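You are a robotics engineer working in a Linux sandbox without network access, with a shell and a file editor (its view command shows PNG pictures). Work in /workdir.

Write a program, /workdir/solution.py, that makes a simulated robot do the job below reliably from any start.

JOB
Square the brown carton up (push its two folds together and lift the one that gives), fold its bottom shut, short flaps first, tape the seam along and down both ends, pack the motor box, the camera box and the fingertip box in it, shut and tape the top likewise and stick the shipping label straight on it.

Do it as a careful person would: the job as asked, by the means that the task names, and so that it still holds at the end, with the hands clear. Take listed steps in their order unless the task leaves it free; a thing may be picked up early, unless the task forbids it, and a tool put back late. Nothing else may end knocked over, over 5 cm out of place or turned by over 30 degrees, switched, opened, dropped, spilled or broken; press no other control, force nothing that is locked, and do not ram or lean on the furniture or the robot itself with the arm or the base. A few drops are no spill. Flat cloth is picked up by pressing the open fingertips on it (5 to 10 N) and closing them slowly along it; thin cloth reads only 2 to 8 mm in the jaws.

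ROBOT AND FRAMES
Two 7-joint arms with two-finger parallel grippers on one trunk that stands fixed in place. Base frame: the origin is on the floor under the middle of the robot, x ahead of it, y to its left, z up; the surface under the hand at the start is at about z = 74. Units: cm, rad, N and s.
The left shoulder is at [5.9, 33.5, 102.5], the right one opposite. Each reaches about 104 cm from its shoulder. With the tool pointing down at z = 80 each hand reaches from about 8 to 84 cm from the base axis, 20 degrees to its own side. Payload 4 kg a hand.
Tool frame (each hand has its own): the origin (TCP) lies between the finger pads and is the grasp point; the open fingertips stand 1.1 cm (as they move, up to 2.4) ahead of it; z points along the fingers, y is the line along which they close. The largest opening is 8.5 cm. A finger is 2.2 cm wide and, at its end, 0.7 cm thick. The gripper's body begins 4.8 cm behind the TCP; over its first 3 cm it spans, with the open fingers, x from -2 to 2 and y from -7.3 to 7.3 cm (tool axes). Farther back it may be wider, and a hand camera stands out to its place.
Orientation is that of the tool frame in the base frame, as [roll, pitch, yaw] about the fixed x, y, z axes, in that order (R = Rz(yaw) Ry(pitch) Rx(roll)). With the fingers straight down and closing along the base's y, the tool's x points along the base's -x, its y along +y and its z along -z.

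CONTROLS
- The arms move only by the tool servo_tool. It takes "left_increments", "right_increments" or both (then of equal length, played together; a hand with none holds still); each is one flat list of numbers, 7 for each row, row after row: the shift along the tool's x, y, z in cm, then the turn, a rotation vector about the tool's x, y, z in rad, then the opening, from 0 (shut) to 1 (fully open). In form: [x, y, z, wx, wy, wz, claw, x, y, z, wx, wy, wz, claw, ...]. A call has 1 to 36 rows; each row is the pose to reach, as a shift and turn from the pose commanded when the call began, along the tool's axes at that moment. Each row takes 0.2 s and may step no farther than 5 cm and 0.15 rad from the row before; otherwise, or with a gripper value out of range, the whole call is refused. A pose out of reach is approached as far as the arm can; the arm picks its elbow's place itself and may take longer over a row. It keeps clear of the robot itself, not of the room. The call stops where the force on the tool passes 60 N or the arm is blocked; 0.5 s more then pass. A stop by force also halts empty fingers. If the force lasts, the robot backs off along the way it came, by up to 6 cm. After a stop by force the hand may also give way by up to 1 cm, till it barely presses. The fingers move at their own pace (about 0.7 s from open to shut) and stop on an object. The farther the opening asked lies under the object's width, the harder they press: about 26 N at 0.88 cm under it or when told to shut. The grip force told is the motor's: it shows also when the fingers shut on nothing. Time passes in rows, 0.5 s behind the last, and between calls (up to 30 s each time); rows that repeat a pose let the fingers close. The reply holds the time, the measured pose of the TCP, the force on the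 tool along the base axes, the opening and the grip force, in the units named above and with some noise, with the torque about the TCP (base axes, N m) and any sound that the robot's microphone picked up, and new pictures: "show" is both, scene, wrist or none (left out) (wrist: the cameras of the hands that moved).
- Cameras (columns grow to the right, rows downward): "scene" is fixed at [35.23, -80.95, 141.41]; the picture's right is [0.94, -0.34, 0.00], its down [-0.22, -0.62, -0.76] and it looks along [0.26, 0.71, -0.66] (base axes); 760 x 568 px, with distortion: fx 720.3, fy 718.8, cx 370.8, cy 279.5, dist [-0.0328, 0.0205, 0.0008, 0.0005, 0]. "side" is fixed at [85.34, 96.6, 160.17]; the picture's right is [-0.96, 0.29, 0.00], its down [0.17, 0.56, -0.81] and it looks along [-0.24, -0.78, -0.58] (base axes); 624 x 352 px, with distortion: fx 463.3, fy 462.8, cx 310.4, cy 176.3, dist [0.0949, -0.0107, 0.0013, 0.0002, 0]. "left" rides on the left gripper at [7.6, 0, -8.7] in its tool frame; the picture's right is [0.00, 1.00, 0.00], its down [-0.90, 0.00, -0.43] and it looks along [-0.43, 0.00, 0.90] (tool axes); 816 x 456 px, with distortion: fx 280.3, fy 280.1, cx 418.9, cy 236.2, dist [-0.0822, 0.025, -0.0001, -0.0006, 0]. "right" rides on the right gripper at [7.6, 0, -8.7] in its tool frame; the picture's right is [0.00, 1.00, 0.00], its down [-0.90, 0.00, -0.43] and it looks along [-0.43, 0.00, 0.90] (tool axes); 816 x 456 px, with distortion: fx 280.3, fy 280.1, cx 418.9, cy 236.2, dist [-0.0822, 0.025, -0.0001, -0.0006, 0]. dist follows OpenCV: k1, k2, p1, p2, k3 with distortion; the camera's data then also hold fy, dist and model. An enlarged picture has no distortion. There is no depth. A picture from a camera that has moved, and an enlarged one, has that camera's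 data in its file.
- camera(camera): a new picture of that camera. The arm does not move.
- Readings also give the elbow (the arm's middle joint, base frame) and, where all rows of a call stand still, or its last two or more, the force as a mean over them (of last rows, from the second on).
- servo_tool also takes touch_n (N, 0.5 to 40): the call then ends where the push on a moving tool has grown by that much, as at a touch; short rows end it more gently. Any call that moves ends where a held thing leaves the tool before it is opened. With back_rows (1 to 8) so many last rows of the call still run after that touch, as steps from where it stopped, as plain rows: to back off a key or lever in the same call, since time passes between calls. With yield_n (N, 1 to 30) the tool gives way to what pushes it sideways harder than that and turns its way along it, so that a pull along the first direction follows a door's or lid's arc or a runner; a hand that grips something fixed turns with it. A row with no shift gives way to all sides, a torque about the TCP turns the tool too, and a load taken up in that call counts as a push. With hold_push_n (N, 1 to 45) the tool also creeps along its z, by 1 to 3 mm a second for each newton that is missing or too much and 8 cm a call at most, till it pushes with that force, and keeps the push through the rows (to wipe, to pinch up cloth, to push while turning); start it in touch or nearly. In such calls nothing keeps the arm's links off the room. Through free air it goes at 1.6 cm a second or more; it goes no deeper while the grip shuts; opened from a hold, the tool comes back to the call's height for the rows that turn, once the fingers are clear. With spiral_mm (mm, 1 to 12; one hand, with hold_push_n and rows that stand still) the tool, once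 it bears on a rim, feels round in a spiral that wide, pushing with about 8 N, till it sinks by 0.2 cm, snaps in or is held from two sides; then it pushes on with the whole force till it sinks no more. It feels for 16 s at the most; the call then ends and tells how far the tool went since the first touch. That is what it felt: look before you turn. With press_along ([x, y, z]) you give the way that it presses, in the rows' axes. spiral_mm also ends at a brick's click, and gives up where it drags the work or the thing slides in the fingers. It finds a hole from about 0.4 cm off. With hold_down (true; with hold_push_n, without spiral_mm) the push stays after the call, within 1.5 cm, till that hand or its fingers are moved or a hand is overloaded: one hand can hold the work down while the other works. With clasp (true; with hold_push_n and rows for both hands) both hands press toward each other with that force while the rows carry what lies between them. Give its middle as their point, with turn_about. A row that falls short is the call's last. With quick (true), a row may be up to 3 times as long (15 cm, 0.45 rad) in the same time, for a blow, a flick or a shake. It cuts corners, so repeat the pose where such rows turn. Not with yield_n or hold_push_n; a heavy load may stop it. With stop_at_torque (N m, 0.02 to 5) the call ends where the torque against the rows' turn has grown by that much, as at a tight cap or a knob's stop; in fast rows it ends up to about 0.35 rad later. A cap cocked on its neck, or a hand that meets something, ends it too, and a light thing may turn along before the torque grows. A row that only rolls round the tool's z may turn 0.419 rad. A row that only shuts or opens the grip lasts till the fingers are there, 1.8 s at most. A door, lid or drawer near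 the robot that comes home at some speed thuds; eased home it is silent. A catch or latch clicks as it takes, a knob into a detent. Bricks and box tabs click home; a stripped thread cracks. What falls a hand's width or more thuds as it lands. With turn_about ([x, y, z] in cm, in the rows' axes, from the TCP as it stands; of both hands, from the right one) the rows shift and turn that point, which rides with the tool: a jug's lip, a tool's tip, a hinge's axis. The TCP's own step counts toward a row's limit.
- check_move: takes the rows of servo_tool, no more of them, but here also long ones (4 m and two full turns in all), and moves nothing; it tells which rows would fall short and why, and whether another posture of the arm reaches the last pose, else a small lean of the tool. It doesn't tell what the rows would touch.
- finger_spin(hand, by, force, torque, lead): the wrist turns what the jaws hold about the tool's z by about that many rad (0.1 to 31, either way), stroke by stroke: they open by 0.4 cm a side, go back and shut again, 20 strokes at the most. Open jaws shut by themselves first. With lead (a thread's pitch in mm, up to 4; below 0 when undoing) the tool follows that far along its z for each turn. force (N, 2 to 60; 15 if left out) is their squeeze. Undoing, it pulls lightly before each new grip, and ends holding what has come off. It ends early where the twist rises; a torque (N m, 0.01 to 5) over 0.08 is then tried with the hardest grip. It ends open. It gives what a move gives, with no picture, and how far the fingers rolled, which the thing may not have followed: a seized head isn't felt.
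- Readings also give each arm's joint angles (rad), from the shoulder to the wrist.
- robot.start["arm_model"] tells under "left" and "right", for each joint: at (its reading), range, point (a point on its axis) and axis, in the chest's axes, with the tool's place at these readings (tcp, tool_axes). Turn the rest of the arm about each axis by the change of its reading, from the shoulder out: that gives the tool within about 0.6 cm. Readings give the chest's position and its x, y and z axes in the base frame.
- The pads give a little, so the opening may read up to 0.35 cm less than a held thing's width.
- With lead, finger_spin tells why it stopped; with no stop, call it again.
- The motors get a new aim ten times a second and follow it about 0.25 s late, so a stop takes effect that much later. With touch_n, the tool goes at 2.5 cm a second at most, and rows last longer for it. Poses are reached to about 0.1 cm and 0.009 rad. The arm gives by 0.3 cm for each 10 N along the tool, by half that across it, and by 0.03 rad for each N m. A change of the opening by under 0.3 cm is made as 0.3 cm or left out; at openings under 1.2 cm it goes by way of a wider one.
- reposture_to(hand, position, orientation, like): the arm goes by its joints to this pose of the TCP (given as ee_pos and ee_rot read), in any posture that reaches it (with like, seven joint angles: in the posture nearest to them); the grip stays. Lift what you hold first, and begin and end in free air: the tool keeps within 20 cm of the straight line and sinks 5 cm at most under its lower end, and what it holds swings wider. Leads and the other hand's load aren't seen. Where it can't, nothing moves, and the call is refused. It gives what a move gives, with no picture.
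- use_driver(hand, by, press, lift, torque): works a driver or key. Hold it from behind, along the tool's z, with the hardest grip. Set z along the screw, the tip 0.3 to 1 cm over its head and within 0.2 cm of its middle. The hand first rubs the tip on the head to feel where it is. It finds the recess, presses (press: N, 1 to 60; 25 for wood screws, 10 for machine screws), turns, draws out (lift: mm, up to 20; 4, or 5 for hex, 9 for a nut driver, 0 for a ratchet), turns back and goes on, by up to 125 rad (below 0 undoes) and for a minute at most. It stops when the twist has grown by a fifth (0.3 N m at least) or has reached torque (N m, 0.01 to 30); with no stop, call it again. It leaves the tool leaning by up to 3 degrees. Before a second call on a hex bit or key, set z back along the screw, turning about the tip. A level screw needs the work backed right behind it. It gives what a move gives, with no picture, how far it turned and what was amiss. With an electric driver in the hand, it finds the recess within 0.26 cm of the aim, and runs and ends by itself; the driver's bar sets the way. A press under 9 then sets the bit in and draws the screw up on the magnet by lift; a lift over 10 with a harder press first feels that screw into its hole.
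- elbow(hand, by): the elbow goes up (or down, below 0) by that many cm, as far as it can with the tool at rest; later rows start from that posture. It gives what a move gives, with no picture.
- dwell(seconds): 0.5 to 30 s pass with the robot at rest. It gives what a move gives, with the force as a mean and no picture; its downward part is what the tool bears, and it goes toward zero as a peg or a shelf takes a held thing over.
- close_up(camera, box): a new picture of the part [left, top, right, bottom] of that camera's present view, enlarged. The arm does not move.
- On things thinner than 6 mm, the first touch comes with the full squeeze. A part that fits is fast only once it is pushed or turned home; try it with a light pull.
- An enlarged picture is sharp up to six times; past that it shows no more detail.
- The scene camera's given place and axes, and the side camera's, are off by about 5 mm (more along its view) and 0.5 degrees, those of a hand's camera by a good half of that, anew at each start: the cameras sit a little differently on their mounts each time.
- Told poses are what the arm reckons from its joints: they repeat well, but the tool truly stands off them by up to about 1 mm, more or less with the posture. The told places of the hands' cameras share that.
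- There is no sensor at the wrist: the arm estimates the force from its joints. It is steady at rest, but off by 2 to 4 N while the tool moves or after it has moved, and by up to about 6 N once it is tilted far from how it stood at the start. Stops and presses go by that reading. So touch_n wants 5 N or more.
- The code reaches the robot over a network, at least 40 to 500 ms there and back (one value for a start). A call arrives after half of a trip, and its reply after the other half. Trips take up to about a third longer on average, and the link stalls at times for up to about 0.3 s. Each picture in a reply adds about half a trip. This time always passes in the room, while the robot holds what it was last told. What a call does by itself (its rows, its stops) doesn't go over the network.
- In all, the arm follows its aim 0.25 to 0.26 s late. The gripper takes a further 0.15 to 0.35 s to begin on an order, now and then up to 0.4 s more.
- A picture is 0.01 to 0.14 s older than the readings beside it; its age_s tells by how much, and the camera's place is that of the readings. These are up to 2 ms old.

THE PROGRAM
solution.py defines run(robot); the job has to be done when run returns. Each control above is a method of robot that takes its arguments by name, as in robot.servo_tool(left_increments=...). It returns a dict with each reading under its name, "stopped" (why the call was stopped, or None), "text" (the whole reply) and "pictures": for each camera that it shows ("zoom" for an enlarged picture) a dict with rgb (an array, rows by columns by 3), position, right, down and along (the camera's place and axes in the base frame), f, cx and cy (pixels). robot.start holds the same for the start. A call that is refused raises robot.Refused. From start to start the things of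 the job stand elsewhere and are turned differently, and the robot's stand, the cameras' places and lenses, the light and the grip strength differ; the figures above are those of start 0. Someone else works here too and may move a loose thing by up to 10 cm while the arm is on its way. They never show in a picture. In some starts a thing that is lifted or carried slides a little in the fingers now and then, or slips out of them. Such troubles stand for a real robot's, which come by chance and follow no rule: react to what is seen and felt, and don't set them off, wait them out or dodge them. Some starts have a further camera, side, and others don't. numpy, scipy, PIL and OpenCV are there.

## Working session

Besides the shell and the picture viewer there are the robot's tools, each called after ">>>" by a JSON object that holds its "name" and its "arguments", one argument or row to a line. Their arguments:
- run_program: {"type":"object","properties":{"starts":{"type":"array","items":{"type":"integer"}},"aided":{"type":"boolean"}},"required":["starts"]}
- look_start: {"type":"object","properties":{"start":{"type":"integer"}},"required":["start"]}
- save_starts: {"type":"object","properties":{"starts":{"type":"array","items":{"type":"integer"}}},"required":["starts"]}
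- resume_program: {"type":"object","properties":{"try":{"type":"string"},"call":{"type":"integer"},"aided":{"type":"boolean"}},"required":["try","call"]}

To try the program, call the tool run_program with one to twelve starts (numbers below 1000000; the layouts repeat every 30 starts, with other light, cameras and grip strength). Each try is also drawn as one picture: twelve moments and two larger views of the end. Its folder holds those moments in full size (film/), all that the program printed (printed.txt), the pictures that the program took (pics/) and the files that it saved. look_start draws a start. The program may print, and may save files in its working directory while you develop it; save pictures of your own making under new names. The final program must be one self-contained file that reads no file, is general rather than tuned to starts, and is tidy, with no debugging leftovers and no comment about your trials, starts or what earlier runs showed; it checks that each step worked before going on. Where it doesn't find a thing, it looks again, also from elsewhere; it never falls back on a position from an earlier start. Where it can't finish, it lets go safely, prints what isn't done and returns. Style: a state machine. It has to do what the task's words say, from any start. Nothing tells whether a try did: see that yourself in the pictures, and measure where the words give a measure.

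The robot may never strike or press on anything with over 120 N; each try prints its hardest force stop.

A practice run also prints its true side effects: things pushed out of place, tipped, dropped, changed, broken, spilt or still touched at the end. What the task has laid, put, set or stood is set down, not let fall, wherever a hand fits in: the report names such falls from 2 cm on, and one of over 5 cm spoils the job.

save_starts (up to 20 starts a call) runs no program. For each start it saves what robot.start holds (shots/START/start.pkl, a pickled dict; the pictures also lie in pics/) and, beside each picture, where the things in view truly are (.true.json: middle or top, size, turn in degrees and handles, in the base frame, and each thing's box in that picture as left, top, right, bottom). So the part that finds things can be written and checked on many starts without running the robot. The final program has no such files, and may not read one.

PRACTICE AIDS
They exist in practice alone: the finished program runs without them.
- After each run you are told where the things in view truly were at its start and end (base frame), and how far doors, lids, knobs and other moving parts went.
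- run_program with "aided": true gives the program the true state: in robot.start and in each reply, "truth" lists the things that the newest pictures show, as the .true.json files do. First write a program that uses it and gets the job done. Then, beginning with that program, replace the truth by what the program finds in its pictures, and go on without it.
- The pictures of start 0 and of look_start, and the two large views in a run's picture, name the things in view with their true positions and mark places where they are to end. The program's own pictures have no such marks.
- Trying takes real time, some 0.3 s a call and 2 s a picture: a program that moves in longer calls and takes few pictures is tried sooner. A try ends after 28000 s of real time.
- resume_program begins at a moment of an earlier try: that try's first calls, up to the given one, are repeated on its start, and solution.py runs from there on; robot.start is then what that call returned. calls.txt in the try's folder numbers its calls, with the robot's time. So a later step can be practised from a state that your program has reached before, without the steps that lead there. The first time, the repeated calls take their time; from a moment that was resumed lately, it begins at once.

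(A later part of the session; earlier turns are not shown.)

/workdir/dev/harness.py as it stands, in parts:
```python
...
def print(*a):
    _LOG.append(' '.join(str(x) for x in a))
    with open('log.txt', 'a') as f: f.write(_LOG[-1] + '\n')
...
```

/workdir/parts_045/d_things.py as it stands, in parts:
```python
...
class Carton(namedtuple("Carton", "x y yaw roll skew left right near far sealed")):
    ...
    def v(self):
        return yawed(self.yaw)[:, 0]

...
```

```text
truly, at the start (base frame, cm): brown carton middle [36.3, -21.3, 74.2], turned -92.0 degrees; motor box middle [33.4, 4.5, 76.0], turned 90.0 degrees; brown carton inside top [31.9, -21.1, 83.4], turned -92.0 degrees; camera box middle [41.6, 19.5, 75.7], turned 35.0 degrees; fingertip box middle [47.2, 9.6, 75.5], turned 7.0 degrees; shipping label middle [53.6, -2.2, 81.5], turned -95.0 degrees; brown carton back top flap middle [45.2, -39.9, 75.2], turned to 0.0 degrees (shut 90.0, open 0.0); label feeder middle [56.1, -2.4, 77.7], turned -95.0 degrees; masking tape middle [53.5, 22.0, 75.2], turned -90.0 degrees; brown carton back wall middle [35.6, -39.5, 75.2], turned to 178.0 degrees (shut 90.0, open 0.0); brown carton right top flap middle [44.8, -41.8, 74.5], turned to -0.0 degrees (shut 90.0, open 0.0); brown carton left top flap middle [45.7, -19.8, 74.9], turned to 0.0 degrees (shut 90.0, open 0.0); brown carton front top flap middle [46.0, -21.7, 74.2], turned to 0.0 degrees (shut 90.0, open 0.0); brown carton right wall middle [35.5, -41.4, 74.5], turned to 2.0 degrees (shut 90.0, open 0.0); brown carton left wall middle [36.4, -19.4, 74.9], turned to 2.0 degrees (shut 90.0, open 0.0); brown carton back bottom flap middle [25.9, -39.1, 75.2], turned to 0.0 degrees (shut 90.0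, open 0.0)
truly, at the end (base frame, cm): brown carton middle [57.2, -25.3, 79.2], turned -73.0 degrees; motor box middle [51.2, -23.9, 76.7], turned -162.0 degrees; brown carton inside top [48.3, -28.0, 74.8], turned -73.0 degrees; camera box middle [43.4, -26.3, 76.5], turned -162.0 degrees; fingertip box middle [47.3, -32.0, 76.2], turned 17.0 degrees; shipping label middle [51.9, -27.2, 84.5], turned -164.0 degrees; brown carton right top flap middle [50.2, -34.6, 83.9], turned to 90.0 degrees (shut 90.0, open 0.0); brown carton back top flap middle [44.0, -29.9, 84.3], turned to 90.2 degrees (shut 90.0, open 0.0); brown carton right wall middle [51.6, -39.0, 79.2], turned to 88.2 degrees (shut 90.0, open 0.0); brown carton front top flap middle [52.8, -26.7, 84.3], turned to 90.2 degrees (shut 90.0, open 0.0); brown carton back wall middle [39.6, -31.2, 79.2], turned to 91.8 degrees (shut 90.0, open 0.0); brown carton left top flap middle [46.6, -22.0, 83.9], turned to 90.0 degrees (shut 90.0, open 0.0); red tape gun middle [45.7, -65.1, 76.9], turned 8.0 degrees; brown carton back bottom flap middle [44.0, -29.9, 74.2], turned to 90.0 degrees (shut 90.0, open 0.0); brown carton left wall middle [45.1, -17.6, 79.2], turned to 88.2 degrees (shut 90.0, open 0.0); brown carton front bottom flap middle [52.8, -26.7, 74.2], turned to 90.0 degrees (shut 90.0, open 0.0)
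truly, parts that move: brown carton back top flap turns from 90 (shut) to 0 (open) degrees: 0 at the start, 0 to 90.3 on the way, 90.2 at the end; brown carton back wall turns from 90 (shut) to 0 (open) degrees: 178 at the start, 45 to 178 on the way, 91.8 at the end; brown carton right top flap turns from 90 (shut) to 0 (open) degrees: -0 at the start, -0 to 113.9 on the way, 90 at the end; brown carton left top flap turns from 90 (shut) to 0 (open) degrees: 0 at the start, 0 to 112.1 on the way, 90 at the end; brown carton front top flap turns from 90 (shut) to 0 (open) degrees: 0 at the start, 0 to 90.3 on the way, 90.2 at the end; brown carton right wall turns from 90 (shut) to 0 (open) degrees: 2 at the start, 2 to 135 on the way, 88.2 at the end; brown carton left wall turns from 90 (shut) to 0 (open) degrees: 2 at the start, 2 to 135 on the way, 88.2 at the end; brown carton back bottom flap turns from 90 (shut) to 0 (open) degrees: 0 at the start, 0 to 90.4 on the way, 90 at the end
The carton is packed, taped and labelled.

start 13: the program ran to its end; ended at 990 s after 437 calls; force stops 0; side effects: none; picture: runs/045_start13/film.png
truly, at the start (base frame, cm): brown carton middle [42.5, -15.9, 74.2], turned -90.0 degrees; motor box middle [30.8, 0.1, 76.0], turned 112.0 degrees; brown carton inside top [38.0, -15.9, 83.4], turned -90.0 degrees; camera box middle [29.5, 16.9, 75.7], turned 8.0 degrees; fingertip box middle [42.0, 16.0, 75.5], turned -117.0 degrees; shipping label middle [54.0, 8.0, 81.5], turned -90.0 degrees; label feeder middle [56.6, 8.0, 77.7], turned -90.0 degrees; masking tape middle [53.5, 27.0, 75.2], turned -90.0 degrees; brown carton back wall middle [42.5, -34.1, 75.2], turned to 178.0 degrees (shut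 90.0, open 0.0); brown carton back top flap middle [52.2, -34.1, 75.2], turned to 0.0 degrees (shut 90.0, open 0.0); brown carton right wall middle [42.5, -36.0, 74.5], turned to 2.0 degrees (shut 90.0, open 0.0); brown carton right top flap middle [51.8, -36.0, 74.5], turned to -0.0 degrees (shut 90.0, open 0.0); brown carton back bottom flap middle [32.8, -34.1, 75.2], turned to 0.0 degrees (shut 90.0, open 0.0); parts bin middle [79.5, 17.0, 80.2], turned -90.0 degrees; brown carton right bottom flap middle [33.2, -36.0, 74.5], turned to -0.0 degrees (shut 90.0, open 0.0); brown carton left wall middle [42.5, -14.0, 74.9], turned to 2.0 degrees (shut 90.0, open 0.0)
truly, at the end (base frame, cm): brown carton middle [57.6, -17.4, 79.2], turned -74.0 degrees; motor box middle [51.4, -15.9, 76.7], turned -168.0 degrees; brown carton inside top [48.7, -19.9, 74.8], turned -74.0 degrees; camera box middle [44.0, -18.1, 76.5], turned -165.0 degrees; fingertip box middle [51.6, -22.7, 76.2], turned 16.0 degrees; shipping label middle [52.3, -19.1, 84.5], turned -163.0 degrees; brown carton right top flap middle [50.4, -26.5, 83.9], turned to 90.0 degrees (shut 90.0, open 0.0); brown carton back top flap middle [44.3, -21.6, 84.3], turned to 90.1 degrees (shut 90.0, open 0.0); brown carton right wall middle [51.8, -30.9, 79.2], turned to 88.6 degrees (shut 90.0, open 0.0); red tape gun middle [45.7, -59.7, 76.9], turned 9.0 degrees; brown carton back wall middle [39.9, -22.9, 79.2], turned to 91.4 degrees (shut 90.0, open 0.0); brown carton front top flap middle [53.2, -18.7, 84.3], turned to 90.2 degrees (shut 90.0, open 0.0); masking tape middle [53.5, 27.0, 75.2], turned -90.0 degrees; brown carton left top flap middle [47.1, -13.8, 83.9], turned to 90.0 degrees (shut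 90.0, open 0.0); brown carton right bottom flap middle [50.4, -26.5, 74.5], turned to 89.7 degrees (shut 90.0, open 0.0)
truly, parts that move: brown carton back wall turns from 90 (shut) to 0 (open) degrees: 178 at the start, 45 to 178 on the way, 91.4 at the end; brown carton back top flap turns from 90 (shut) to 0 (open) degrees: 0 at the start, 0 to 90.3 on the way, 90.1 at the end; brown carton right wall turns from 90 (shut) to 0 (open) degrees: 2 at the start, 2 to 135 on the way, 88.6 at the end; brown carton right top flap turns from 90 (shut) to 0 (open) degrees: -0 at the start, -0 to 113.6 on the way, 90 at the end; brown carton back bottom flap turns from 90 (shut) to 0 (open) degrees: 0 at the start, -0.6 to 90.4 on the way, 90 at the end; brown carton right bottom flap turns from 90 (shut) to 0 (open) degrees: -0 at the start, -0 to 161.9 on the way, 89.7 at the end; brown carton left wall turns from 90 (shut) to 0 (open) degrees: 2 at the start, 2 to 135 on the way, 88.6 at the end; brown carton front top flap turns from 90 (shut) to 0 (open) degrees: 0 at the start, 0 to 90.3 on the way, 90.2 at the end
The carton is packed, taped and labelled.

start 18: the program ran to its end; ended at 1301 s after 505 calls; force stops 0; side effects: none; picture: runs/045_start18/film.png
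truly, at the start (base frame, cm): brown carton middle [40.2, -11.1, 74.2], turned -93.0 degrees; motor box middle [32.5, 12.9, 76.0], turned -176.0 degrees; brown carton inside top [35.7, -10.9, 83.4], turned -93.0 degrees; camera box middle [42.6, 31.3, 75.7], turned 10.0 degrees; fingertip box middle [33.5, 22.3, 75.5], turned -31.0 degrees; shipping label middle [55.7, 15.8, 81.5], turned -106.0 degrees; brown carton left top flap middle [49.5, -9.6, 74.9], turned to 0.0 degrees (shut 90.0, open 0.0); brown carton front top flap middle [49.8, -11.6, 74.2], turned to 0.0 degrees (shut 90.0, open 0.0); label feeder middle [58.2, 15.0, 77.7], turned -106.0 degrees; brown carton back top flap middle [49.0, -29.7, 75.2], turned to 0.0 degrees (shut 90.0, open 0.0); brown carton left wall middle [40.2, -9.2, 74.9], turned to 2.0 degrees (shut 90.0, open 0.0); brown carton right top flap middle [48.5, -31.6, 74.5], turned to -0.0 degrees (shut 90.0, open 0.0); brown carton back wall middle [39.3, -29.3, 75.2], turned to 178.0 degrees (shut 90.0, open 0.0); leaflet middle [77.8, -19.0, 87.3], turned -100.0 degrees; masking tape middle [53.5, 37.0, 75.2], turned -90.0 degrees; brown carton right wall middle [39.2, -31.2, 74.5], turned to 2.0 degrees (shut 90.0, open 0.0)
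truly, at the end (base frame, cm): brown carton middle [57.7, -9.5, 79.2], turned -74.0 degrees; motor box middle [51.8, -7.9, 76.7], turned 15.0 degrees; brown carton inside top [48.8, -12.0, 74.8], turned -74.0 degrees; camera box middle [44.3, -9.8, 76.5], turned 14.0 degrees; fingertip box middle [51.6, -14.7, 76.2], turned 14.0 degrees; shipping label middle [52.0, -11.4, 84.5], turned -164.0 degrees; red tape gun middle [45.2, -49.9, 76.9], turned 8.0 degrees; masking tape middle [53.5, 37.0, 75.2], turned -90.0 degrees; brown carton right top flap middle [50.5, -18.7, 83.9], turned to 90.0 degrees (shut 90.0, open 0.0); pen pot middle [47.5, -67.0, 78.9], turned -90.0 degrees; brown carton right wall middle [51.9, -23.1, 79.2], turned to 87.9 degrees (shut 90.0, open 0.0); brown carton back top flap middle [44.4, -13.9, 84.3], turned to 90.2 degrees (shut 90.0, open 0.0)
truly, parts that move: brown carton left top flap turns from 90 (shut) to 0 (open) degrees: 0 at the start, 0 to 113.7 on the way, 90 at the end; brown carton front top flap turns from 90 (shut) to 0 (open) degrees: 0 at the start, 0 to 90.3 on the way, 90.2 at the end; brown carton back top flap turns from 90 (shut) to 0 (open) degrees: 0 at the start, -0.2 to 90.3 on the way, 90.2 at the end; brown carton left wall turns from 90 (shut) to 0 (open) degrees: 2 at the start, 2 to 135 on the way, 87.9 at the end; brown carton right top flap turns from 90 (shut) to 0 (open) degrees: -0 at the start, -0 to 113.3 on the way, 90 at the end; brown carton back wall turns from 90 (shut) to 0 (open) degrees: 178 at the start, 45 to 178 on the way, 92.1 at the end; brown carton right wall turns from 90 (shut) to 0 (open) degrees: 2 at the start, 2 to 135 on the way, 87.9 at the end; brown carton left bottom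 flap turns from 90 (shut) to 0 (open) degrees: 0 at the start, 0 to 159.7 on the way, 89.7 at the end
tape: the carton has been moved
The carton is packed, taped and labelled.

start 23: the program ran to its end; ended at 405 s after 166 calls; force stops 0; side effects: none; picture: runs/045_start23/film.png
truly, at the start (base frame, cm): brown carton middle [63.1, -25.3, 74.2], turned -124.0 degrees; motor box middle [48.2, -2.7, 76.0], turned -65.0 degrees; brown carton inside top [59.4, -22.9, 83.4], turned -124.0 degrees; camera box middle [46.5, 7.4, 75.7], turned -158.0 degrees; fingertip box middle [58.0, -3.4, 75.5], turned -127.0 degrees; shipping label middle [69.1, 2.2, 81.5], turned -81.0 degrees; brown carton back wall middle [53.0, -40.4, 75.2], turned to 178.0 degrees (shut 90.0, open 0.0); brown carton back bottom flap middle [44.9, -35.0, 75.2], turned to 0.0 degrees (shut 90.0, open 0.0); brown carton right bottom flap middle [44.2, -36.8, 74.5], turned to -0.0 degrees (shut 90.0, open 0.0); brown carton left wall middle [64.2, -23.7, 74.9], turned to 2.0 degrees (shut 90.0, open 0.0); brown carton front bottom flap middle [55.1, -19.9, 74.2], turned to 0.0 degrees (shut 90.0, open 0.0); brown carton left bottom flap middle [56.5, -18.6, 74.9], turned to 0.0 degrees (shut 90.0, open 0.0); brown carton back top flap middle [61.0, -45.8, 75.2], turned to 0.0 degrees (shut 90.0, open 0.0); brown carton front top flap middle [71.1, -30.7, 74.2], turned to 0.0 degrees (shut 90.0, open 0.0); brown carton left top flap middle [71.9, -28.9, 74.9], turned to 0.0 degrees (shut 90.0, open 0.0); red tape gun middle [60.9, -64.6, 76.9], turned 10.0 degrees
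truly, at the end (base frame, cm): brown carton middle [41.0, -28.1, 88.2], turned -77.0 degrees; motor box middle [48.2, -2.7, 76.0], turned -65.0 degrees; brown carton inside top [50.1, -26.1, 92.7], turned -77.0 degrees; camera box middle [46.5, 7.4, 75.7], turned -158.0 degrees; fingertip box middle [58.0, -3.4, 75.5], turned -127.0 degrees; shipping label middle [69.1, 2.2, 81.5], turned -81.0 degrees; brown carton front bottom flap middle [44.5, -27.4, 96.3], turned to 49.8 degrees (shut 90.0, open 0.0); brown carton right bottom flap middle [51.5, -32.5, 92.6], turned to 93.7 degrees (shut 90.0, open 0.0); brown carton right wall middle [52.5, -37.0, 88.2], turned to 90.3 degrees (shut 90.0, open 0.0); brown carton back bottom flap middle [55.7, -24.7, 96.3], turned to 49.9 degrees (shut 90.0, open 0.0); brown carton left bottom flap middle [48.6, -19.6, 92.6], turned to 93.7 degrees (shut 90.0, open 0.0); brown carton right top flap middle [52.5, -37.0, 79.0], turned to 0.0 degrees (shut 90.0, open 0.0); brown carton front top flap middle [41.1, -28.1, 78.6], turned to 1.1 degrees (shut 90.0, open 0.0); brown carton back wall middle [59.1, -24.0, 88.2], turned to 89.7 degrees (shut 90.0, open 0.0); brown carton left wall middle [47.6, -15.1, 88.2], turned to 90.3 degrees (shut 90.0, open 0.0)
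truly, parts that move: brown carton back wall turns from 90 (shut) to 0 (open) degrees: 178 at the start, 45 to 178 on the way, 89.7 at the end; brown carton back bottom flap turns from 90 (shut) to 0 (open) degrees: 0 at the start, 0 to 90.4 on the way, 49.9 at the end; brown carton right bottom flap turns from 90 (shut) to 0 (open) degrees: -0 at the start, -0 to 160.5 on the way, 93.7 at the end; brown carton left wall turns from 90 (shut) to 0 (open) degrees: 2 at the start, 2 to 135 on the way, 90.3 at the end; brown carton front bottom flap turns from 90 (shut) to 0 (open) degrees: 0 at the start, 0 to 90.4 on the way, 49.8 at the end; brown carton left bottom flap turns from 90 (shut) to 0 (open) degrees: 0 at the start, 0 to 160.9 on the way, 93.7 at the end; brown carton back top flap turns from 90 (shut) to 0 (open) degrees: 0 at the start, -0.3 to 0.4 on the way, 0.4 at the end; brown carton front top flap turns from 90 (shut) to 0 (open) degrees: 0 at the start, 0 to 1.5 on the way, 1.1 at the end
fetch_gun: the gun is not seen
fetch_gun: the gun is not seen
fetch_gun: the gun is not seen
fetch_gun: the gun is not seen
Not done: tape the bottom, pack the motor box, pack the camera box, pack the fingertip box, shut the top, tape

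start 24: the program ran to its end; ended at 1272 s after 540 calls; force stops 0; side effects: none; picture: runs/045_start24/film.png
truly, at the start (base frame, cm): brown carton middle [49.0, -21.3, 74.2], turned -97.0 degrees; motor box middle [38.4, -3.6, 76.0], turned 33.0 degrees; brown carton inside top [44.6, -20.8, 83.4], turned -97.0 degrees; camera box middle [47.3, 10.3, 75.7], turned 52.0 degrees; fingertip box middle [36.6, 10.4, 75.5], turned 112.0 degrees; shipping label middle [58.0, 0.6, 81.5], turned -77.0 degrees; label feeder middle [60.6, 1.2, 77.7], turned -77.0 degrees; brown carton back wall middle [46.8, -39.4, 75.2], turned to 178.0 degrees (shut 90.0, open 0.0); brown carton back bottom flap middle [37.2, -38.2, 75.2], turned to 0.0 degrees (shut 90.0, open 0.0); masking tape middle [58.5, 22.0, 75.2], turned -90.0 degrees; brown carton right wall middle [46.6, -41.3, 74.5], turned to 2.0 degrees (shut 90.0, open 0.0); brown carton right bottom flap middle [37.4, -40.1, 74.5], turned to -0.0 degrees (shut 90.0, open 0.0); brown carton back top flap middle [56.4, -40.6, 75.2], turned to 0.0 degrees (shut 90.0, open 0.0); brown carton left wall middle [49.3, -19.4, 74.9], turned to 2.0 degrees (shut 90.0, open 0.0); brown carton left bottom flap middle [40.0, -18.3, 74.9], turned to 0.0 degrees (shut 90.0, open 0.0); brown carton front bottom flap middle [39.4, -20.1, 74.2], turned to 0.0 degrees (shut 90.0, open 0.0)
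truly, at the end (base frame, cm): brown carton middle [58.0, -23.7, 79.2], turned -76.0 degrees; motor box middle [52.0, -21.7, 76.7], turned -168.0 degrees; brown carton inside top [49.0, -25.9, 74.8], turned -76.0 degrees; camera box middle [44.5, -23.4, 76.5], turned 13.0 degrees; fingertip box middle [51.8, -28.8, 76.2], turned 13.0 degrees; shipping label middle [58.0, 0.6, 81.5], turned -77.0 degrees; brown carton right top flap middle [50.4, -32.6, 83.9], turned to 90.0 degrees (shut 90.0, open 0.0); brown carton back top flap middle [44.6, -27.6, 84.3], turned to 90.2 degrees (shut 90.0, open 0.0); brown carton back wall middle [40.1, -28.7, 79.2], turned to 92.1 degrees (shut 90.0, open 0.0); brown carton right wall middle [51.7, -37.1, 79.2], turned to 87.9 degrees (shut 90.0, open 0.0); brown carton front top flap middle [53.5, -24.8, 84.3], turned to 90.1 degrees (shut 90.0, open 0.0); brown carton left top flap middle [47.6, -19.8, 83.9], turned to 90.0 degrees (shut 90.0, open 0.0); red tape gun middle [42.2, -70.9, 76.7], turned 73.0 degrees; brown carton back bottom flap middle [44.6, -27.6, 74.2], turned to 90.0 degrees (shut 90.0, open 0.0)
truly, parts that move: brown carton back wall turns from 90 (shut) to 0 (open) degrees: 178 at the start, 45 to 178 on the way, 92.1 at the end; brown carton back bottom flap turns from 90 (shut) to 0 (open) degrees: 0 at the start, -1.5 to 90.4 on the way, 90 at the end; brown carton right wall turns from 90 (shut) to 0 (open) degrees: 2 at the start, 2 to 135 on the way, 87.9 at the end; brown carton right bottom flap turns from 90 (shut) to 0 (open) degrees: -0 at the start, -0 to 161.2 on the way, 89.8 at the end; brown carton back top flap turns from 90 (shut) to 0 (open) degrees: 0 at the start, 0 to 90.3 on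 the way, 90.2 at the end; brown carton left wall turns from 90 (shut) to 0 (open) degrees: 2 at the start, 2 to 135 on the way, 87.9 at the end; brown carton left bottom flap turns from 90 (shut) to 0 (open) degrees: 0 at the start, 0 to 160.3 on the way, 89.8 at the end; brown carton front bottom flap turns from 90 (shut) to 0 (open) degrees: 0 at the start, -1.4 to 90.4 on the way, 90 at the end
fetch_gun: the gun is not seen
fetch_gun: the gun is not seen
fetch_gun: the gun is not seen
fetch_gun: the gun is not seen
Not done: tape the top, stick the label on.

start 27: the program ran to its end; ended at 1247 s after 545 calls; force stops 0; side effects: none; picture: runs/045_start27/film.png
truly, at the start (base frame, cm): brown carton middle [44.6, -20.9, 74.2], turned -87.0 degrees; motor box middle [28.1, 3.4, 76.0], turned 68.0 degrees; brown carton inside top [40.2, -21.1, 83.4], turned -87.0 degrees; camera box middle [37.2, 18.8, 75.7], turned 96.0 degrees; fingertip box middle [38.2, 2.0, 75.5], turned 56.0 degrees; shipping label middle [48.7, 6.4, 81.5], turned -80.0 degrees; label feeder middle [51.3, 6.8, 77.7], turned -80.0 degrees; masking tape middle [48.5, 22.0, 75.2], turned -90.0 degrees; parts bin middle [74.5, 12.0, 80.2], turned -90.0 degrees; brown carton back wall middle [45.6, -39.0, 75.2], turned to 178.0 degrees (shut 90.0, open 0.0); brown carton left wall middle [44.5, -18.9, 74.9], turned to 2.0 degrees (shut 90.0, open 0.0); brown carton back top flap middle [55.3, -38.5, 75.2], turned to 0.0 degrees (shut 90.0, open 0.0); brown carton right wall middle [45.7, -41.0, 74.5], turned to 2.0 degrees (shut 90.0, open 0.0); brown carton left top flap middle [53.8, -18.4, 74.9], turned to 0.0 degrees (shut 90.0, open 0.0); brown carton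 back bottom flap middle [35.9, -39.5, 75.2], turned to 0.0 degrees (shut 90.0, open 0.0); brown carton front top flap middle [54.3, -20.3, 74.2], turned to 0.0 degrees (shut 90.0, open 0.0)
truly, at the end (base frame, cm): brown carton middle [55.0, -17.3, 79.2], turned -73.0 degrees; motor box middle [48.9, -15.8, 76.7], turned -163.0 degrees; brown carton inside top [46.2, -20.0, 74.8], turned -73.0 degrees; camera box middle [41.4, -18.2, 76.5], turned -163.0 degrees; fingertip box middle [45.3, -23.9, 76.2], turned 17.0 degrees; shipping label middle [49.7, -19.5, 84.5], turned -164.0 degrees; brown carton right top flap middle [48.1, -26.5, 83.9], turned to 89.9 degrees (shut 90.0, open 0.0); brown carton back top flap middle [41.8, -21.8, 84.3], turned to 90.1 degrees (shut 90.0, open 0.0); brown carton right wall middle [49.5, -30.9, 79.2], turned to 88.7 degrees (shut 90.0, open 0.0); red tape gun middle [40.6, -65.0, 76.9], turned 8.0 degrees; brown carton front top flap middle [50.6, -18.6, 84.3], turned to 90.2 degrees (shut 90.0, open 0.0); brown carton back wall middle [37.4, -23.1, 79.2], turned to 91.3 degrees (shut 90.0, open 0.0); brown carton left top flap middle [44.4, -13.9, 83.9], turned to 89.9 degrees (shut 90.0, open 0.0); masking tape middle [48.5, 22.0, 75.2], turned -90.0 degrees; brown carton back bottom flap middle [41.8, -21.8, 74.2], turned to 90.0 degrees (shut 90.0, open 0.0)
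truly, parts that move: brown carton back wall turns from 90 (shut) to 0 (open) degrees: 178 at the start, 45 to 178 on the way, 91.3 at the end; brown carton left wall turns from 90 (shut) to 0 (open) degrees: 2 at the start, 2 to 135 on the way, 88.7 at the end; brown carton back top flap turns from 90 (shut) to 0 (open) degrees: 0 at the start, 0 to 90.4 on the way, 90.1 at the end; brown carton right wall turns from 90 (shut) to 0 (open) degrees: 2 at the start, 2 to 135 on the way, 88.7 at the end; brown carton left top flap turns from 90 (shut) to 0 (open) degrees: 0 at the start, 0 to 112.4 on the way, 89.9 at the end; brown carton back bottom flap turns from 90 (shut) to 0 (open) degrees: 0 at the start, 0 to 90.5 on the way, 90 at the end; brown carton front top flap turns from 90 (shut) to 0 (open) degrees: 0 at the start, 0 to 90.3 on the way, 90.2 at the end; brown carton left bottom flap turns from 90 (shut) to 0 (open) degrees: 0 at the start, 0 to 159.4 on the way, 89.7 at the end
The carton is packed, taped and labelled.
```

```bash
cd /workdir; cat dev/lg.sh; tail -60 runs/045_start23/log.txt | cut -c1-200; grep -n "see gun" runs/045_start23/log.txt | head
```

```text
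#!/bin/bash
# dev/lg.sh run from_call to_call [all] : compact log
awk -v a=$2 -v b=$3 '{ if (match($0,/#[0-9]+ /) && $1 ~ /^#/) n=substr($1,2)+0; if ($1=="==") n=$4+0; if (n>=a && n<=b) print }' /workdir/runs/$1/log.txt | if [ -z "$4" ]; then grep -v " repo .*w[0-9.]* $\| pic[0-9]\|> agreement\|> confirm $"; else cat; fi | sed 's/\.0\b//g; s/, /,/g; s/ -0\b/ 0/g; s/stopped in row/row/' | cut -c1-${W:-200}
  > agreement 0.46 Place(62.7 -71.3 355.2)
  > see gun False Place(61.0 -64.6 9.6) true ([61.6, -72.0, 78.6], 3.0)
  #139 344s look_for:5 repo r[48.2, -73.1, 107.6] F[-0.0, 2.0, 1.0] w0.00 
  #140 pic44 right
  > agreement 0.51 Place(62.0 -69.5 8.6)
  > see gun False Place(61.0 -64.6 9.6) true ([61.6, -72.0, 78.6], 3.0)
  #141 350s look_for:5 repo r[43.1, -64.1, 106.3] F[1.0, -2.0, 1.0] w0.00 
  #142 pic45 right
  > agreement 0.51 Place(63.2 -72.4 349.0)
  > see gun False Place(61.0 -64.6 9.6) true ([61.6, -72.0, 78.6], 3.0)
fetch_gun: the gun is not seen
  #143 352s back_off:8 S r[42.1, -64.1, 110.7] F[0.0, -1.0, 2.0] w0.00 
== fetch_gun  call 143  t 352  cpu 56
  #144 356s look_for:5 repo r[50.2, -68.5, 96.4] F[-2.0, -1.0, 1.0] w0.00 
  #145 pic46 right
  > agreement 0.45 Place(62.7 -71.6 354.5)
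  > see gun False Place(61.0 -64.6 9.6) true ([61.6, -72.0, 78.6], 3.0)
  #146 359s look_for:5 repo r[48.2, -73.1, 107.6] F[-1.0, -1.0, 1.0] w0.00 
  #147 pic47 right
  > agreement 0.51 Place(62.1 -69.3 9.0)
  > see gun False Place(61.0 -64.6 9.6) true ([61.6, -72.0, 78.6], 3.0)
  #148 365s look_for:5 repo r[43.2, -64.1, 106.3] F[-1.0, -3.0, 1.0] w0.00 
  #149 pic48 right
  > agreement 0.51 Place(63.6 -72.5 349.0)
  > see gun False Place(61.0 -64.6 9.6) true ([61.6, -72.0, 78.6], 3.0)
fetch_gun: the gun is not seen
  #150 367s back_off:8 S r[42.1, -64.1, 110.7] F[-0.0, -1.0, 2.0] w0.00 
== fetch_gun  call 150  t 367  cpu 58
  #151 371s look_for:5 repo r[50.3, -68.5, 96.4] F[-2.0, -1.0, 2.0] w0.00 
  #152 pic49 right
  > agreement 0.46 Place(62.5 -71.4 354.5)
  > see gun False Place(61.0 -64.6 9.6) true ([61.6, -72.0, 78.6], 3.0)
  #153 375s look_for:5 repo r[48.2, -73.1, 107.6] F[-1.0, 2.0, 0.0] w0.00 
  #154 pic50 right
  > agreement 0.51 Place(62.0 -69.5 6.0)
  > see gun False Place(61.0 -64.6 9.6) true ([61.6, -72.0, 78.6], 3.0)
  #155 380s look_for:5 repo r[43.2, -64.1, 106.3] F[1.0, 0.0, -0.0] w0.00 
  #156 pic51 right
  > agreement 0.51 Place(63.6 -72.9 346.0)
  > see gun False Place(61.0 -64.6 9.6) true ([61.6, -72.0, 78.6], 3.0)
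fetch_gun: the gun is not seen
  #157 382s back_off:8 S r[42.1, -64.1, 110.7] F[-1.0, -1.0, 1.0] w0.00 
== fetch_gun  call 157  t 382  cpu 61
  #158 386s look_for:5 repo r[50.3, -68.5, 96.4] F[1.0, -1.0, 2.0] w0.00 
  #159 pic52 right
  > agreement 0.46 Place(62.7 -71.3 355.2)
  > see gun False Place(61.0 -64.6 9.6) true ([61.6, -72.0, 78.6], 3.0)
  #160 391s look_for:5 repo r[48.2, -73.1, 107.6] F[-2.0, -0.0, 1.0] w0.00 
  #161 pic53 right
  > agreement 0.51 Place(61.8 -69.3 8.6)
  > see gun False Place(61.0 -64.6 9.6) true ([61.6, -72.0, 78.6], 3.0)
  #162 398s look_for:5 repo r[43.1, -64.1, 106.3] F[-0.0, -1.0, 2.0] w0.00 
  #163 pic54 right
  > agreement 0.51 Place(63.2 -72.5 347.5)
  > see gun False Place(61.0 -64.6 9.6) true ([61.6, -72.0, 78.6], 3.0)
fetch_gun: the gun is not seen
  #164 399s back_off:8 S r[42.1, -64.1, 110.7] F[1.0, -1.0, 1.0] w0.00 
  #165 403s let_go:6 repo l[36.0, 46.0, 112.0] F[1.0, -1.0, -1.0] w4.28 
  #166 405s let_go:6 repo r[35.9, -46.0, 112.0] F[-0.0, -0.0, 0.0] w0.00 
Not done: tape the bottom, pack the motor box, pack the camera box, pack the fingertip box, shut the top, tape the top, stick the label on.
19:  > see gun True Place(61.0 -64.5 9.8) true ([60.9, -64.6, 76.9], 10.0)
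194:  > see gun True Place(61.1 -64.5 10.0) true ([60.9, -64.6, 76.9], 10.0)
201:  > see gun True Place(61.0 -64.6 9.6) true ([60.9, -64.6, 76.9], 10.0)
215:  > see gun False Place(61.0 -64.6 9.6) true ([61.6, -72.0, 78.6], 3.0)
219:  > see gun False Place(61.0 -64.6 9.6) true ([61.6, -72.0, 78.6], 3.0)
223:  > see gun False Place(61.0 -64.6 9.6) true ([61.6, -72.0, 78.6], 3.0)
230:  > see gun False Place(61.0 -64.6 9.6) true ([61.6, -72.0, 78.6], 3.0)
234:  > see gun False Place(61.0 -64.6 9.6) true ([61.6, -72.0, 78.6], 3.0)
238:  > see gun False Place(61.0 -64.6 9.6) true ([61.6, -72.0, 78.6], 3.0)
245:  > see gun False Place(61.0 -64.6 9.6) true ([61.6, -72.0, 78.6], 3.0)
```

```bash
cd /workdir && cat tmp/mock_all.txt | cut -c1-330; grep -E "^(==|[a-z]|  > station|  > plan)|STOP|snap" runs/045_start24/log.txt | cut -c1-200 | tail -50
```

```text
== 0 OK @90(48,-18,18)[12] @0(46,-20,7)[6] @-90(48,-18,18)[21] sim 897 s, 317 calls, cpu 65
== 2 OK @90(48,-18,18)[12] @0(46,-20,7)[6] @-90(48,-18,18)[21] sim 910 s, 323 calls, cpu 208
== 4 OK @90(46,-18,18)[14] @0(44,-24,0)[12, 17, 7] @-90(46,-10,18)[99, 99, 35, 99, 99, 32, 99, 99] turn.l20:11.1 sim 840 s, 325 calls, cpu 164
== 6 OK @90(46,-26,13)[14, 19, 14] @0(48,-30,7)[5] @-90(50,-26,18)[28, 32, 32, 30, 42, 30, 37, 99] sim 863 s, 336 calls, cpu 119
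== 8 OK @90(48,-26,18)[16] @0(46,-26,7)[6] @-90(48,-26,18)[26, 29, 30, 32, 28, 37, 28, 25] sim 879 s, 338 calls, cpu 135
== 10 OK @90(46,-18,18)[12] @0(44,-24,0)[8, 11, 10, 21, 99, 5] @-90(46,-18,18)[23, 99, 23, 32, 24, 23, 99, 27] sim 864 s, 333 calls, cpu 123
== 12 OK @90(48,-26,18)[17] @0(48,-24,7)[6] @-90(46,-20,18)[27, 23, 29, 25, 25, 99, 37, 99] sim 856 s, 319 calls, cpu 82
== 14 OK @90(50,-20,18)[18, 14] @0(44,-28,7)[6] @-90(44,-26,13)[30, 99, 29, 34, 34, 99, 99, 99] tape.r0:6.3 sim 860 s, 328 calls, cpu 125
== 16 OK @90(46,-18,18)[12] @0(44,-24,0)[8, 10, 10, 20, 99, 5] @-90(46,-18,18)[23, 99, 23, 32, 24, 25, 99, 27] sim 898 s, 344 calls, cpu 317
== 18 OK @90(46,-18,18)[14] @0(44,-16,0)[12, 15, 8, 99, 7] @-90(46,-18,18)[27, 99, 32, 99, 28, 29, 99, 99] turn.r15:6.3 take_label.l7:6.6 sim 888 s, 325 calls, cpu 169
== 20 OK @90(48,-22,18)[13] @0(44,-24,7)[6] @-90(48,-22,18)[21] sim 847 s, 325 calls, cpu 110
== 22 OK @90(48,-24,18)[16] @0(42,-26,13)[10, 6] @-90(48,-24,18)[23, 25, 99, 25, 32, 99, 24, 30] sim 863 s, 333 calls, cpu 143
== 24 OK @90(44,-24,18)[18, 13, 13] @0(46,-26,7)[7] @-90(44,-24,18)[31, 99, 30, 30, 99, 99, 99, 35] fold_top.l1:7.8 sim 862 s, 333 calls, cpu 126
== 26 OK @90(46,-24,18)[14] @0(42,-24,7)[7] @-90(46,-22,18)[22] sim 874 s, 344 calls, cpu 84
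== 28 OK @90(46,-18,18)[12] @0(44,-24,0)[8, 11, 10, 22, 99, 5] @-90(46,-18,18)[23, 99, 23, 32, 24, 23, 99, 27] sim 844 s, 323 calls, cpu 95
== 1 OK @90(44,-18,18)[14] @0(38,-28,0)[11, 99, 5] @-90(44,-18,18)[24, 28, 24, 99, 32, 99, 99, 99] pack.r0:6.4 sim 896 s, 339 calls, cpu 86
== 3 OK @90(48,-22,13)[19, 18, 14] @0(46,-26,7)[6] @-90(48,-22,18)[27, 29, 21] sim 897 s, 337 calls, cpu 249
== 5 place_flat: there is no room to open the carton 
   sim 9 s, 4 calls, cpu 102
== 7 OK @90(52,-22,18)[16] @0(46,-22,7)[7] @-90(52,-22,18)[23, 24, 37, 99, 99, 24, 31, 99] sim 899 s, 340 calls, cpu 126
== 9 OK @90(52,-18,18)[16] @0(46,-20,7)[6] @-90(52,-12,18)[28, 25, 22] sim 851 s, 315 calls, cpu 94
== 11 OK @90(48,-26,18)[17] @0(42,-28,7)[6] @-90(48,-26,18)[30, 99, 35, 30, 39, 37, 99, 32] sim 885 s, 330 calls, cpu 122
== 13 OK @90(46,-20,18)[14] @0(42,-22,7)[7] @-90(46,-20,18)[22, 24, 99, 99, 22, 31, 99, 99] sim 836 s, 313 calls, cpu 74
== 15 OK @90(46,-20,18)[12] @0(40,-22,18)[9, 9, 11, 7] @-90(46,-20,18)[23, 24, 99, 99, 22] sim 828 s, 318 calls, cpu 76
== 17 OK @90(48,-18,18)[12] @0(46,-20,7)[6] @-90(48,-20,18)[22] sim 883 s, 321 calls, cpu 87
== 19 OK @90(46,-18,18)[12] @0(44,-18,0)[8, 10, 13, 6] @-90(46,-18,18)[23, 28, 24, 99, 28, 99, 25, 99] sim 897 s, 343 calls, cpu 333
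== 21 OK @90(50,-26,18)[17] @0(46,-28,7)[6] @-90(48,-22,24)[35, 37, 99, 25, 38, 23, 31, 99] sim 900 s, 342 calls, cpu 209
== 23 OK @90(50,-22,13)[20, 15] @0(48,-28,7)[5] @-90(52,-24,24)[29, 37, 29, 27, 99, 99, 42, 99] sim 876 s, 328 calls, cpu 126
== 25 OK @90(48,-18,18)[12] @0(46,-20,7)[7] @-90(48,-18,18)[22, 99, 26, 31, 99, 99, 22] sim 898 s, 332 calls, cpu 101
== 27 OK @90(44,-18,18)[12] @0(38,-22,18)[9, 10, 11, 99, 8] @-90(44,-18,18)[27, 27, 34, 99, 30, 30, 99, 99] sim 882 s, 337 calls, cpu 124
== 29 OK @90(48,-18,18)[12] @0(46,-20,7)[7] @-90(48,-18,18)[22] sim 930 s, 343 calls, cpu 84
== stow  call 323  t 799  cpu 99
  > plan right #1 cost 2.8
  #330 815s set_down:6 S r[51.0, -21.4, 78.4] F[0.0, -0.0, 1.0] w4.49 STOP stopped in row 4 (right hand): the force on the tool changed by as much as was asked; the commanded pose now lies on the row'
== pack  call 333  t 819  cpu 99
  > plan right #12 cost 1.8
== stow  call 350  t 852  cpu 102
  > plan right #0 cost 3.3
  #357 863s set_down:6 S r[43.0, -23.8, 78.0] F[1.0, 0.0, 2.0] w5.02 STOP stopped in row 4 (right hand): the force on the tool changed by as much as was asked; the commanded pose now lies on the row's
== pack  call 360  t 867  cpu 103
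  > plan right #1 cost 0.2
pack: the fingertip box has been moved
== pack  call 374  t 899  cpu 106
  > plan right #1 cost 0.2
== stow  call 389  t 931  cpu 109
  > plan right #5 cost 2.3
  #396 942s set_down:6 S r[51.0, -28.6, 77.4] F[-0.0, 0.0, 1.0] w3.99 STOP stopped in row 4 (right hand): the force on the tool changed by as much as was asked; the commanded pose now lies on the row'
== pack  call 399  t 946  cpu 109
== fold_short  call 399  t 946  cpu 109
  > plan left #0 cost 0.7
  > plan right #0 cost 0.5
== fold_short  call 412  t 978  cpu 111
== fold_top  call 416  t 981  cpu 111
  > plan left #3 cost 4.1
  > plan right #0 cost 0.4
  #426 1010s fold_top:11 S r[52.0, -24.8, 85.6] F[0.0, -0.0, 2.0] w5.31 STOP stopped in row 1 (right hand): the held thing left the tool; the commanded pose is now the measured one
  > plan right #0 cost 0.7
== fold_top  call 435  t 1034  cpu 114
== fetch_gun  call 441  t 1044  cpu 115
  > plan right #0 cost 0.2
== tape  call 450  t 1062  cpu 117
  > plan left #5 cost 2.0
  > plan right #0 cost 1.9
  #467 1096s tape:27 S r[50.8, -38.4, 100.5] F[2.0, -8.0, -4.0] w2.21 heard: rip, snap, rip 
  #471 1105s tape:32 S l[47.3, -18.4, 89.6] F[0.0, -2.0, 2.0] w8.51 STOP stopped in row 3 (left hand): the held thing left the tool; the commanded pose is now the measured one
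  > plan left #2 cost 1.0
  > plan left #0 cost 1.7
  #493 1152s tape:42 S r[43.2, -5.3, 96.9] F[-2.0, 6.0, -3.0] w2.21 heard: snap, rip, snap 
== return_gun  call 498  t 1162  cpu 119
  > plan right #0 cost 0.4
  #502 1172s return_gun:6 repo r[44.6, -67.2, 95.0] F[1.0, -0.0, 1.0] w0.00 heard: thud STOP stopped (right hand): the held thing left the tool; the commanded pose is now the measured one
return_gun: stopped (right hand): the held thing left the tool; the commanded pose is now the measured one
== return_gun  call 503  t 1174  cpu 119
== fetch_gun  call 504  t 1174  cpu 119
fetch_gun: the gun is not seen
== fetch_gun  call 510  t 1192  cpu 121
fetch_gun: the gun is not seen
== fetch_gun  call 516  t 1217  cpu 123
fetch_gun: the gun is not seen
== fetch_gun  call 522  t 1241  cpu 124
fetch_gun: the gun is not seen
```

```bash
cd /workdir && sed -n 203,232p runs/045_start23/log.txt | cut -c1-220; ls runs/045_start23/pics | sed -n 40,52p; W=260 dev/lg.sh 045_start24 441 512 all | grep -v "agreement"
```

```text
  #133 335s fetch_gun:11 S r[55.7, -67.3, 77.4] F[-1.0, -0.0, 2.0] w2.21 
  #134 337s fetch_gun:16 S r[55.6, -67.3, 99.5] F[-0.0, -1.0, 2.0] w0.00 heard: thud STOP stopped in row 8 (right hand): the held thing left the tool; the commanded pose is now the measured one
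== tape  call 134  t 337  cpu 53
  #135 pic41 right
  > measure_grip False Grip(-5.8 0.5 45.0)
== return_gun  call 135  t 337  cpu 53
  #136 pic42 right
  > measure_grip False Grip(-5.8 0.5 45.0)
== fetch_gun  call 136  t 337  cpu 53
  #137 340s look_for:5 repo r[50.1, -68.6, 96.5] F[-0.0, 0.0, 2.0] w0.00 
  #138 pic43 right
  > agreement 0.46 Place(62.7 -71.3 355.2)
  > see gun False Place(61.0 -64.6 9.6) true ([61.6, -72.0, 78.6], 3.0)
  #139 344s look_for:5 repo r[48.2, -73.1, 107.6] F[-0.0, 2.0, 1.0] w0.00 
  #140 pic44 right
  > agreement 0.51 Place(62.0 -69.5 8.6)
  > see gun False Place(61.0 -64.6 9.6) true ([61.6, -72.0, 78.6], 3.0)
  #141 350s look_for:5 repo r[43.1, -64.1, 106.3] F[1.0, -2.0, 1.0] w0.00 
  #142 pic45 right
  > agreement 0.51 Place(63.2 -72.4 349.0)
  > see gun False Place(61.0 -64.6 9.6) true ([61.6, -72.0, 78.6], 3.0)
fetch_gun: the gun is not seen
  #143 352s back_off:8 S r[42.1, -64.1, 110.7] F[0.0, -1.0, 2.0] w0.00 
== fetch_gun  call 143  t 352  cpu 56
  #144 356s look_for:5 repo r[50.2, -68.5, 96.4] F[-2.0, -1.0, 1.0] w0.00 
  #145 pic46 right
  > agreement 0.45 Place(62.7 -71.6 354.5)
  > see gun False Place(61.0 -64.6 9.6) true ([61.6, -72.0, 78.6], 3.0)
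  #146 359s look_for:5 repo r[48.2, -73.1, 107.6] F[-1.0, -1.0, 1.0] w0.00 
  #147 pic47 right
053_right.png
060_left.json
060_left.png
061_right.json
061_right.png
080_left.json
080_left.png
081_right.json
081_right.png
087_left.json
087_left.png
088_right.json
088_right.png
  #441 pic98 right
  > watch Carton(49 -26.2 12.8 -90 92.2 88 88 51.9 48.6 1) true ([49,-26.2,79.2],14,'bbf:90 btf:53 bw:92 fbf:90 ftf:49 lbf:90 ltf:89 lw:88 rbf:90 rtf:89 rw:88')
== fetch_gun  call 441  t 1044  cpu 115
  #442 1049s look_for:5 repo r[40.1,-68.3,96.4] F[-0,0,-0] w0.00 
  #443 pic99 right
  > see gun True Place(50.7 -64.5 8.5) true ([50.8,-64.5,76.9],9)
  > plan right #0 cost 0.2
  #444 1053s fetch_gun:6 repo r[45.3,-67.1,94.4] F[-1,0,0] w0.00 
  #445 1055s fetch_gun:6 S r[45.2,-67.1,94.4] F[-1,0,0] w5.97 
  #446 1056s fetch_gun:7 S r[45.1,-67,82.4] F[-0,-1,-1] w5.97 
  #447 pic100 right
  > see gun True Place(50.7 -64.5 8.5) true ([50.8,-64.5,76.9],9)
  #448 1058s fetch_gun:10 S r[45.2,-67,77.4] F[-1,-1,0] w5.97 
  #449 1060s fetch_gun:11 S r[45.2,-67,77.4] F[-1,-1,0] w2.21 
  #450 1062s fetch_gun:16 S r[45.2,-67.1,99.3] F[0,-1,-3] w2.21 
== tape  call 450  t 1062  cpu 117
  #451 pic101 right
  > measure_grip True Grip(-6 0.8 44.8)
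  > plan left #5 cost 2
  #452 1068s tape:8 repo l[47.2,-18.5,97.8] F[2,-3,3] w0.00 
  > plan right #0 cost 1.9
  #453 1071s tape:8 repo r[50.2,-85.8,118] F[-1,-2,-4] w2.21 
  #454 1074s tape:8 repo r[52.8,-72.1,102.5] F[-0,-0,-4] w2.21 
  #455 1078s tape:8 repo r[57.9,-70.8,113.2] F[0,0,-6] w2.21 
  #456 1081s tape:8 repo r[52.2,-43.7,109.8] F[-0,-1,-4] w2.21 
  #457 1082s tape:8 S l[47.2,-18.4,97.7] F[2,-3,2] w8.51 r[52.1,-43.6,109.9] F[-1,-1,-4] w2.21 
  #458 pic102 left
  > confirm 
  #459 1084s tape:10 S l[47.2,-18.4,97.7] F[2,-3,2] w8.51 
  #460 1085s tape:10 S l[47.2,-18.5,87.6] F[3,-3,11] w8.55 
  #461 1087s tape:10 S l[47.2,-18.6,85.8] F[2,-5,19] w8.75 
  #462 pic103 right
  > measure_grip True Grip(-6.1 0.9 44.8)
  #463 1090s tape:23 S r[51.7,-41.8,97.5] F[-0,-1,-4] w2.21 
  #464 1091s tape:25 S r[51.2,-39.6,97.5] F[1,-4,-4] w2.21 
  #465 1092s tape:26 S r[51.1,-39.4,97.5] F[1,-4,-4] w2.21 heard: rip 
  #466 1094s tape:26 S r[51.1,-39.1,97.5] F[1,-6,-4] w2.21 
  #467 1096s tape:27 S r[50.8,-38.4,100.5] F[2,-8,-4] w2.21 heard: rip,snap,rip 
  #468 1099s tape:29 S r[49.8,-33.6,105.9] F[0,-2,2] w2.21 heard: rip,rip 
  #469 1100s tape:30 S r[49.8,-33.5,105.9] F[0,-2,5] w2.21 
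  #470 1103s tape:31 S r[47.4,-22.9,104.7] F[0,-2,4] w2.21 heard: rip,rip 
  #471 1105s tape:32 S l[47.3,-18.4,89.6] F[0,-2,2] w8.51 STOP row 3 (left hand): the held thing left the tool; the commanded pose is now the measured one
  #472 1106s tape:32 S l[47.2,-18.4,91.7] F[1,-4,2] w8.51 
  #473 1108s tape:32 S l[47.2,-18.5,91.8] F[1,-3,2] w0.00 
  > plan left #2 cost 1
  #474 1110s tape:32 repo l[61.1,-15.6,101.7] F[2,-4,2] w0.00 
  #475 1111s tape:32 repo l[61,-17.1,102] F[3,-4,3] w0.00 
  #476 1115s tape:32 repo l[55.5,-18,91.8] F[1,-3,3] w0.00 
  #477 1116s tape:32 S l[55.4,-17.9,91.8] F[4,-3,5] w0.00 
  #478 1117s tape:32 S l[55.4,-17.9,88.1] F[1,-3,4] w0.00 
  #479 1119s tape:32 S l[55.4,-17.9,86.8] F[1,1,18] w0.00 
  #480 1120s tape:33 S r[47.4,-22.8,104.7] F[0,0,4] w2.21 
  #481 1123s tape:34 S r[45.1,-13.6,103] F[0,-2,5] w2.21 heard: rip,rip 
  #482 1126s tape:36 S r[43,-4.4,100.9] F[-0,-1,4] w2.21 heard: rip,rip 
  #483 1127s tape:37 S l[55.5,-17.9,92.8] F[1,-4,1] w0.00 
  #484 1128s tape:37 S l[55.4,-17.9,92.8] F[1,-5,2] w0.00 
  > plan left #0 cost 1.7
  #485 1134s tape:37 repo l[69.5,-35.9,114.4] F[2,-4,4] w0.00 
  #486 1139s tape:37 repo l[50.4,-32.5,97.7] F[2,-2,3] w0.00 
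  #487 1140s tape:37 S l[50.4,-32.4,97.5] F[0,-1,2] w8.48 
  #488 1142s tape:37 S l[50.4,-32.4,87.1] F[1,-2,4] w8.48 
  #489 1144s tape:37 S l[50.4,-32.4,85.9] F[-2,4,19] w8.55 
  #490 1146s tape:38 S r[42.6,-2.5,99.1] F[-2,4,-4] w2.21 heard: rip,rip 
  #491 1148s tape:39 S r[42.6,-2.6,99.2] F[-2,5,-4] w2.21 
  #492 1149s tape:40 S r[42.6,-2.6,96.9] F[-2,5,-5] w2.21 heard: rip 
  #493 1152s tape:42 S r[43.2,-5.3,96.9] F[-2,6,-3] w2.21 heard: snap,rip,snap 
  #494 1153s tape:44 S r[42.6,-2.3,96.3] F[0,-2,-5] w2.21 
  #495 1155s tape:45 S l[50.4,-32.4,97.4] F[2,-3,3] w8.48 
  #496 1158s tape:46 repo l[63.3,13.8,106.9] F[2,-4,3] w8.48 
  #497 1160s tape:46 repo l[42,46.1,112] F[1,-3,2] w8.48 
  #498 1162s tape:47 S r[43,-4.2,108.6] F[-0,-1,-6] w2.21 
== return_gun  call 498  t 1162  cpu 119
  #499 pic104 right
  > measure_grip True Grip(-6.5 1.1 44.8)
  > plan right #0 cost 0.4
  #500 1165s return_gun:6 repo r[41,-3.2,105] F[-0,-0,-4] w2.21 
  #501 1168s return_gun:6 repo r[37.6,-16.1,94.4] F[0,-0,-3] w2.21 
  #502 1172s return_gun:6 repo r[44.6,-67.2,95] F[1,-0,1] w0.00 heard: thud STOP stopped (right hand): the held thing left the tool; the commanded pose is now the measured one
return_gun: stopped (right hand): the held thing left the tool; the commanded pose is now the measured one
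  #503 1174s back_off:8 S r[43.1,-67.4,110.5] F[0,-1,-1] w0.00 
== return_gun  call 503  t 1174  cpu 119
  #504 pic105 right
  > measure_grip False Grip(-6.5 1.1 44.8)
== fetch_gun  call 504  t 1174  cpu 119
  #505 1176s look_for:5 repo r[39.9,-68.4,96.4] F[-0,-2,2] w0.00 
  #506 pic106 right
  > see gun False Place(50.7 -64.5 8.5) true ([42.2,-70.9,76.7],73)
  #507 1181s look_for:5 repo r[43.9,-71,109.9] F[-0,-1,0] w0.00 
  #508 pic107 right
  > see gun False Place(50.7 -64.5 8.5) true ([42.2,-70.9,76.7],73)
  #509 1192s look_for:5 repo r[39.3,-60.4,109] F[-1,-1,-0] w0.00 
  #510 pic108 right
  > see gun False Place(50.7 -64.5 8.5) true ([42.2,-70.9,76.7],73)
fetch_gun: the gun is not seen
== fetch_gun  call 510  t 1192  cpu 121
  #511 1196s look_for:5 repo r[50.1,-64.7,99.5] F[0,-0,2] w0.00 
  #512 pic109 right
  > see gun False Place(50.7 -64.5 8.5) true ([42.2,-70.9,76.7],73)
```

```bash
cd /workdir && ls runs/045_start23/pics | grep png | tail -18 | tr '\n' ' '; ls runs/045_start24/pics | grep png | tail -14 | tr '\n' ' '
python3 - <<'E'
import cv2,glob,numpy as np
a=sorted(glob.glob('runs/045_start23/pics/*.png'))[-12:-9]; b=sorted(glob.glob('runs/045_start24/pics/*.png'))[-12:-9]
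print(a,b)
ims=[cv2.imread(f) for f in a+b]
cv2.imwrite('tmp/v.png',np.vstack([np.hstack([ims[i],ims[i+3]]) for i in range(3)]))
E
```

```text
151_left.png 152_right.png 154_right.png 158_right.png 163_right.png 164_right.png 166_right.png 168_right.png 170_right.png 174_right.png 176_right.png 178_right.png 181_right.png 184_right.png 186_right.png 189_right.png 191_right.png 194_right.png 558_right.png 563_right.png 565_right.png 567_right.png 569_right.png 571_right.png 574_right.png 576_right.png 578_right.png 580_right.png 582_right.png 584_right.png 586_right.png 588_right.png ['runs/045_start23/pics/166_right.png', 'runs/045_start23/pics/168_right.png', 'runs/045_start23/pics/170_right.png'] ['runs/045_start24/pics/565_right.png', 'runs/045_start24/pics/567_right.png', 'runs/045_start24/pics/569_right.png']
```

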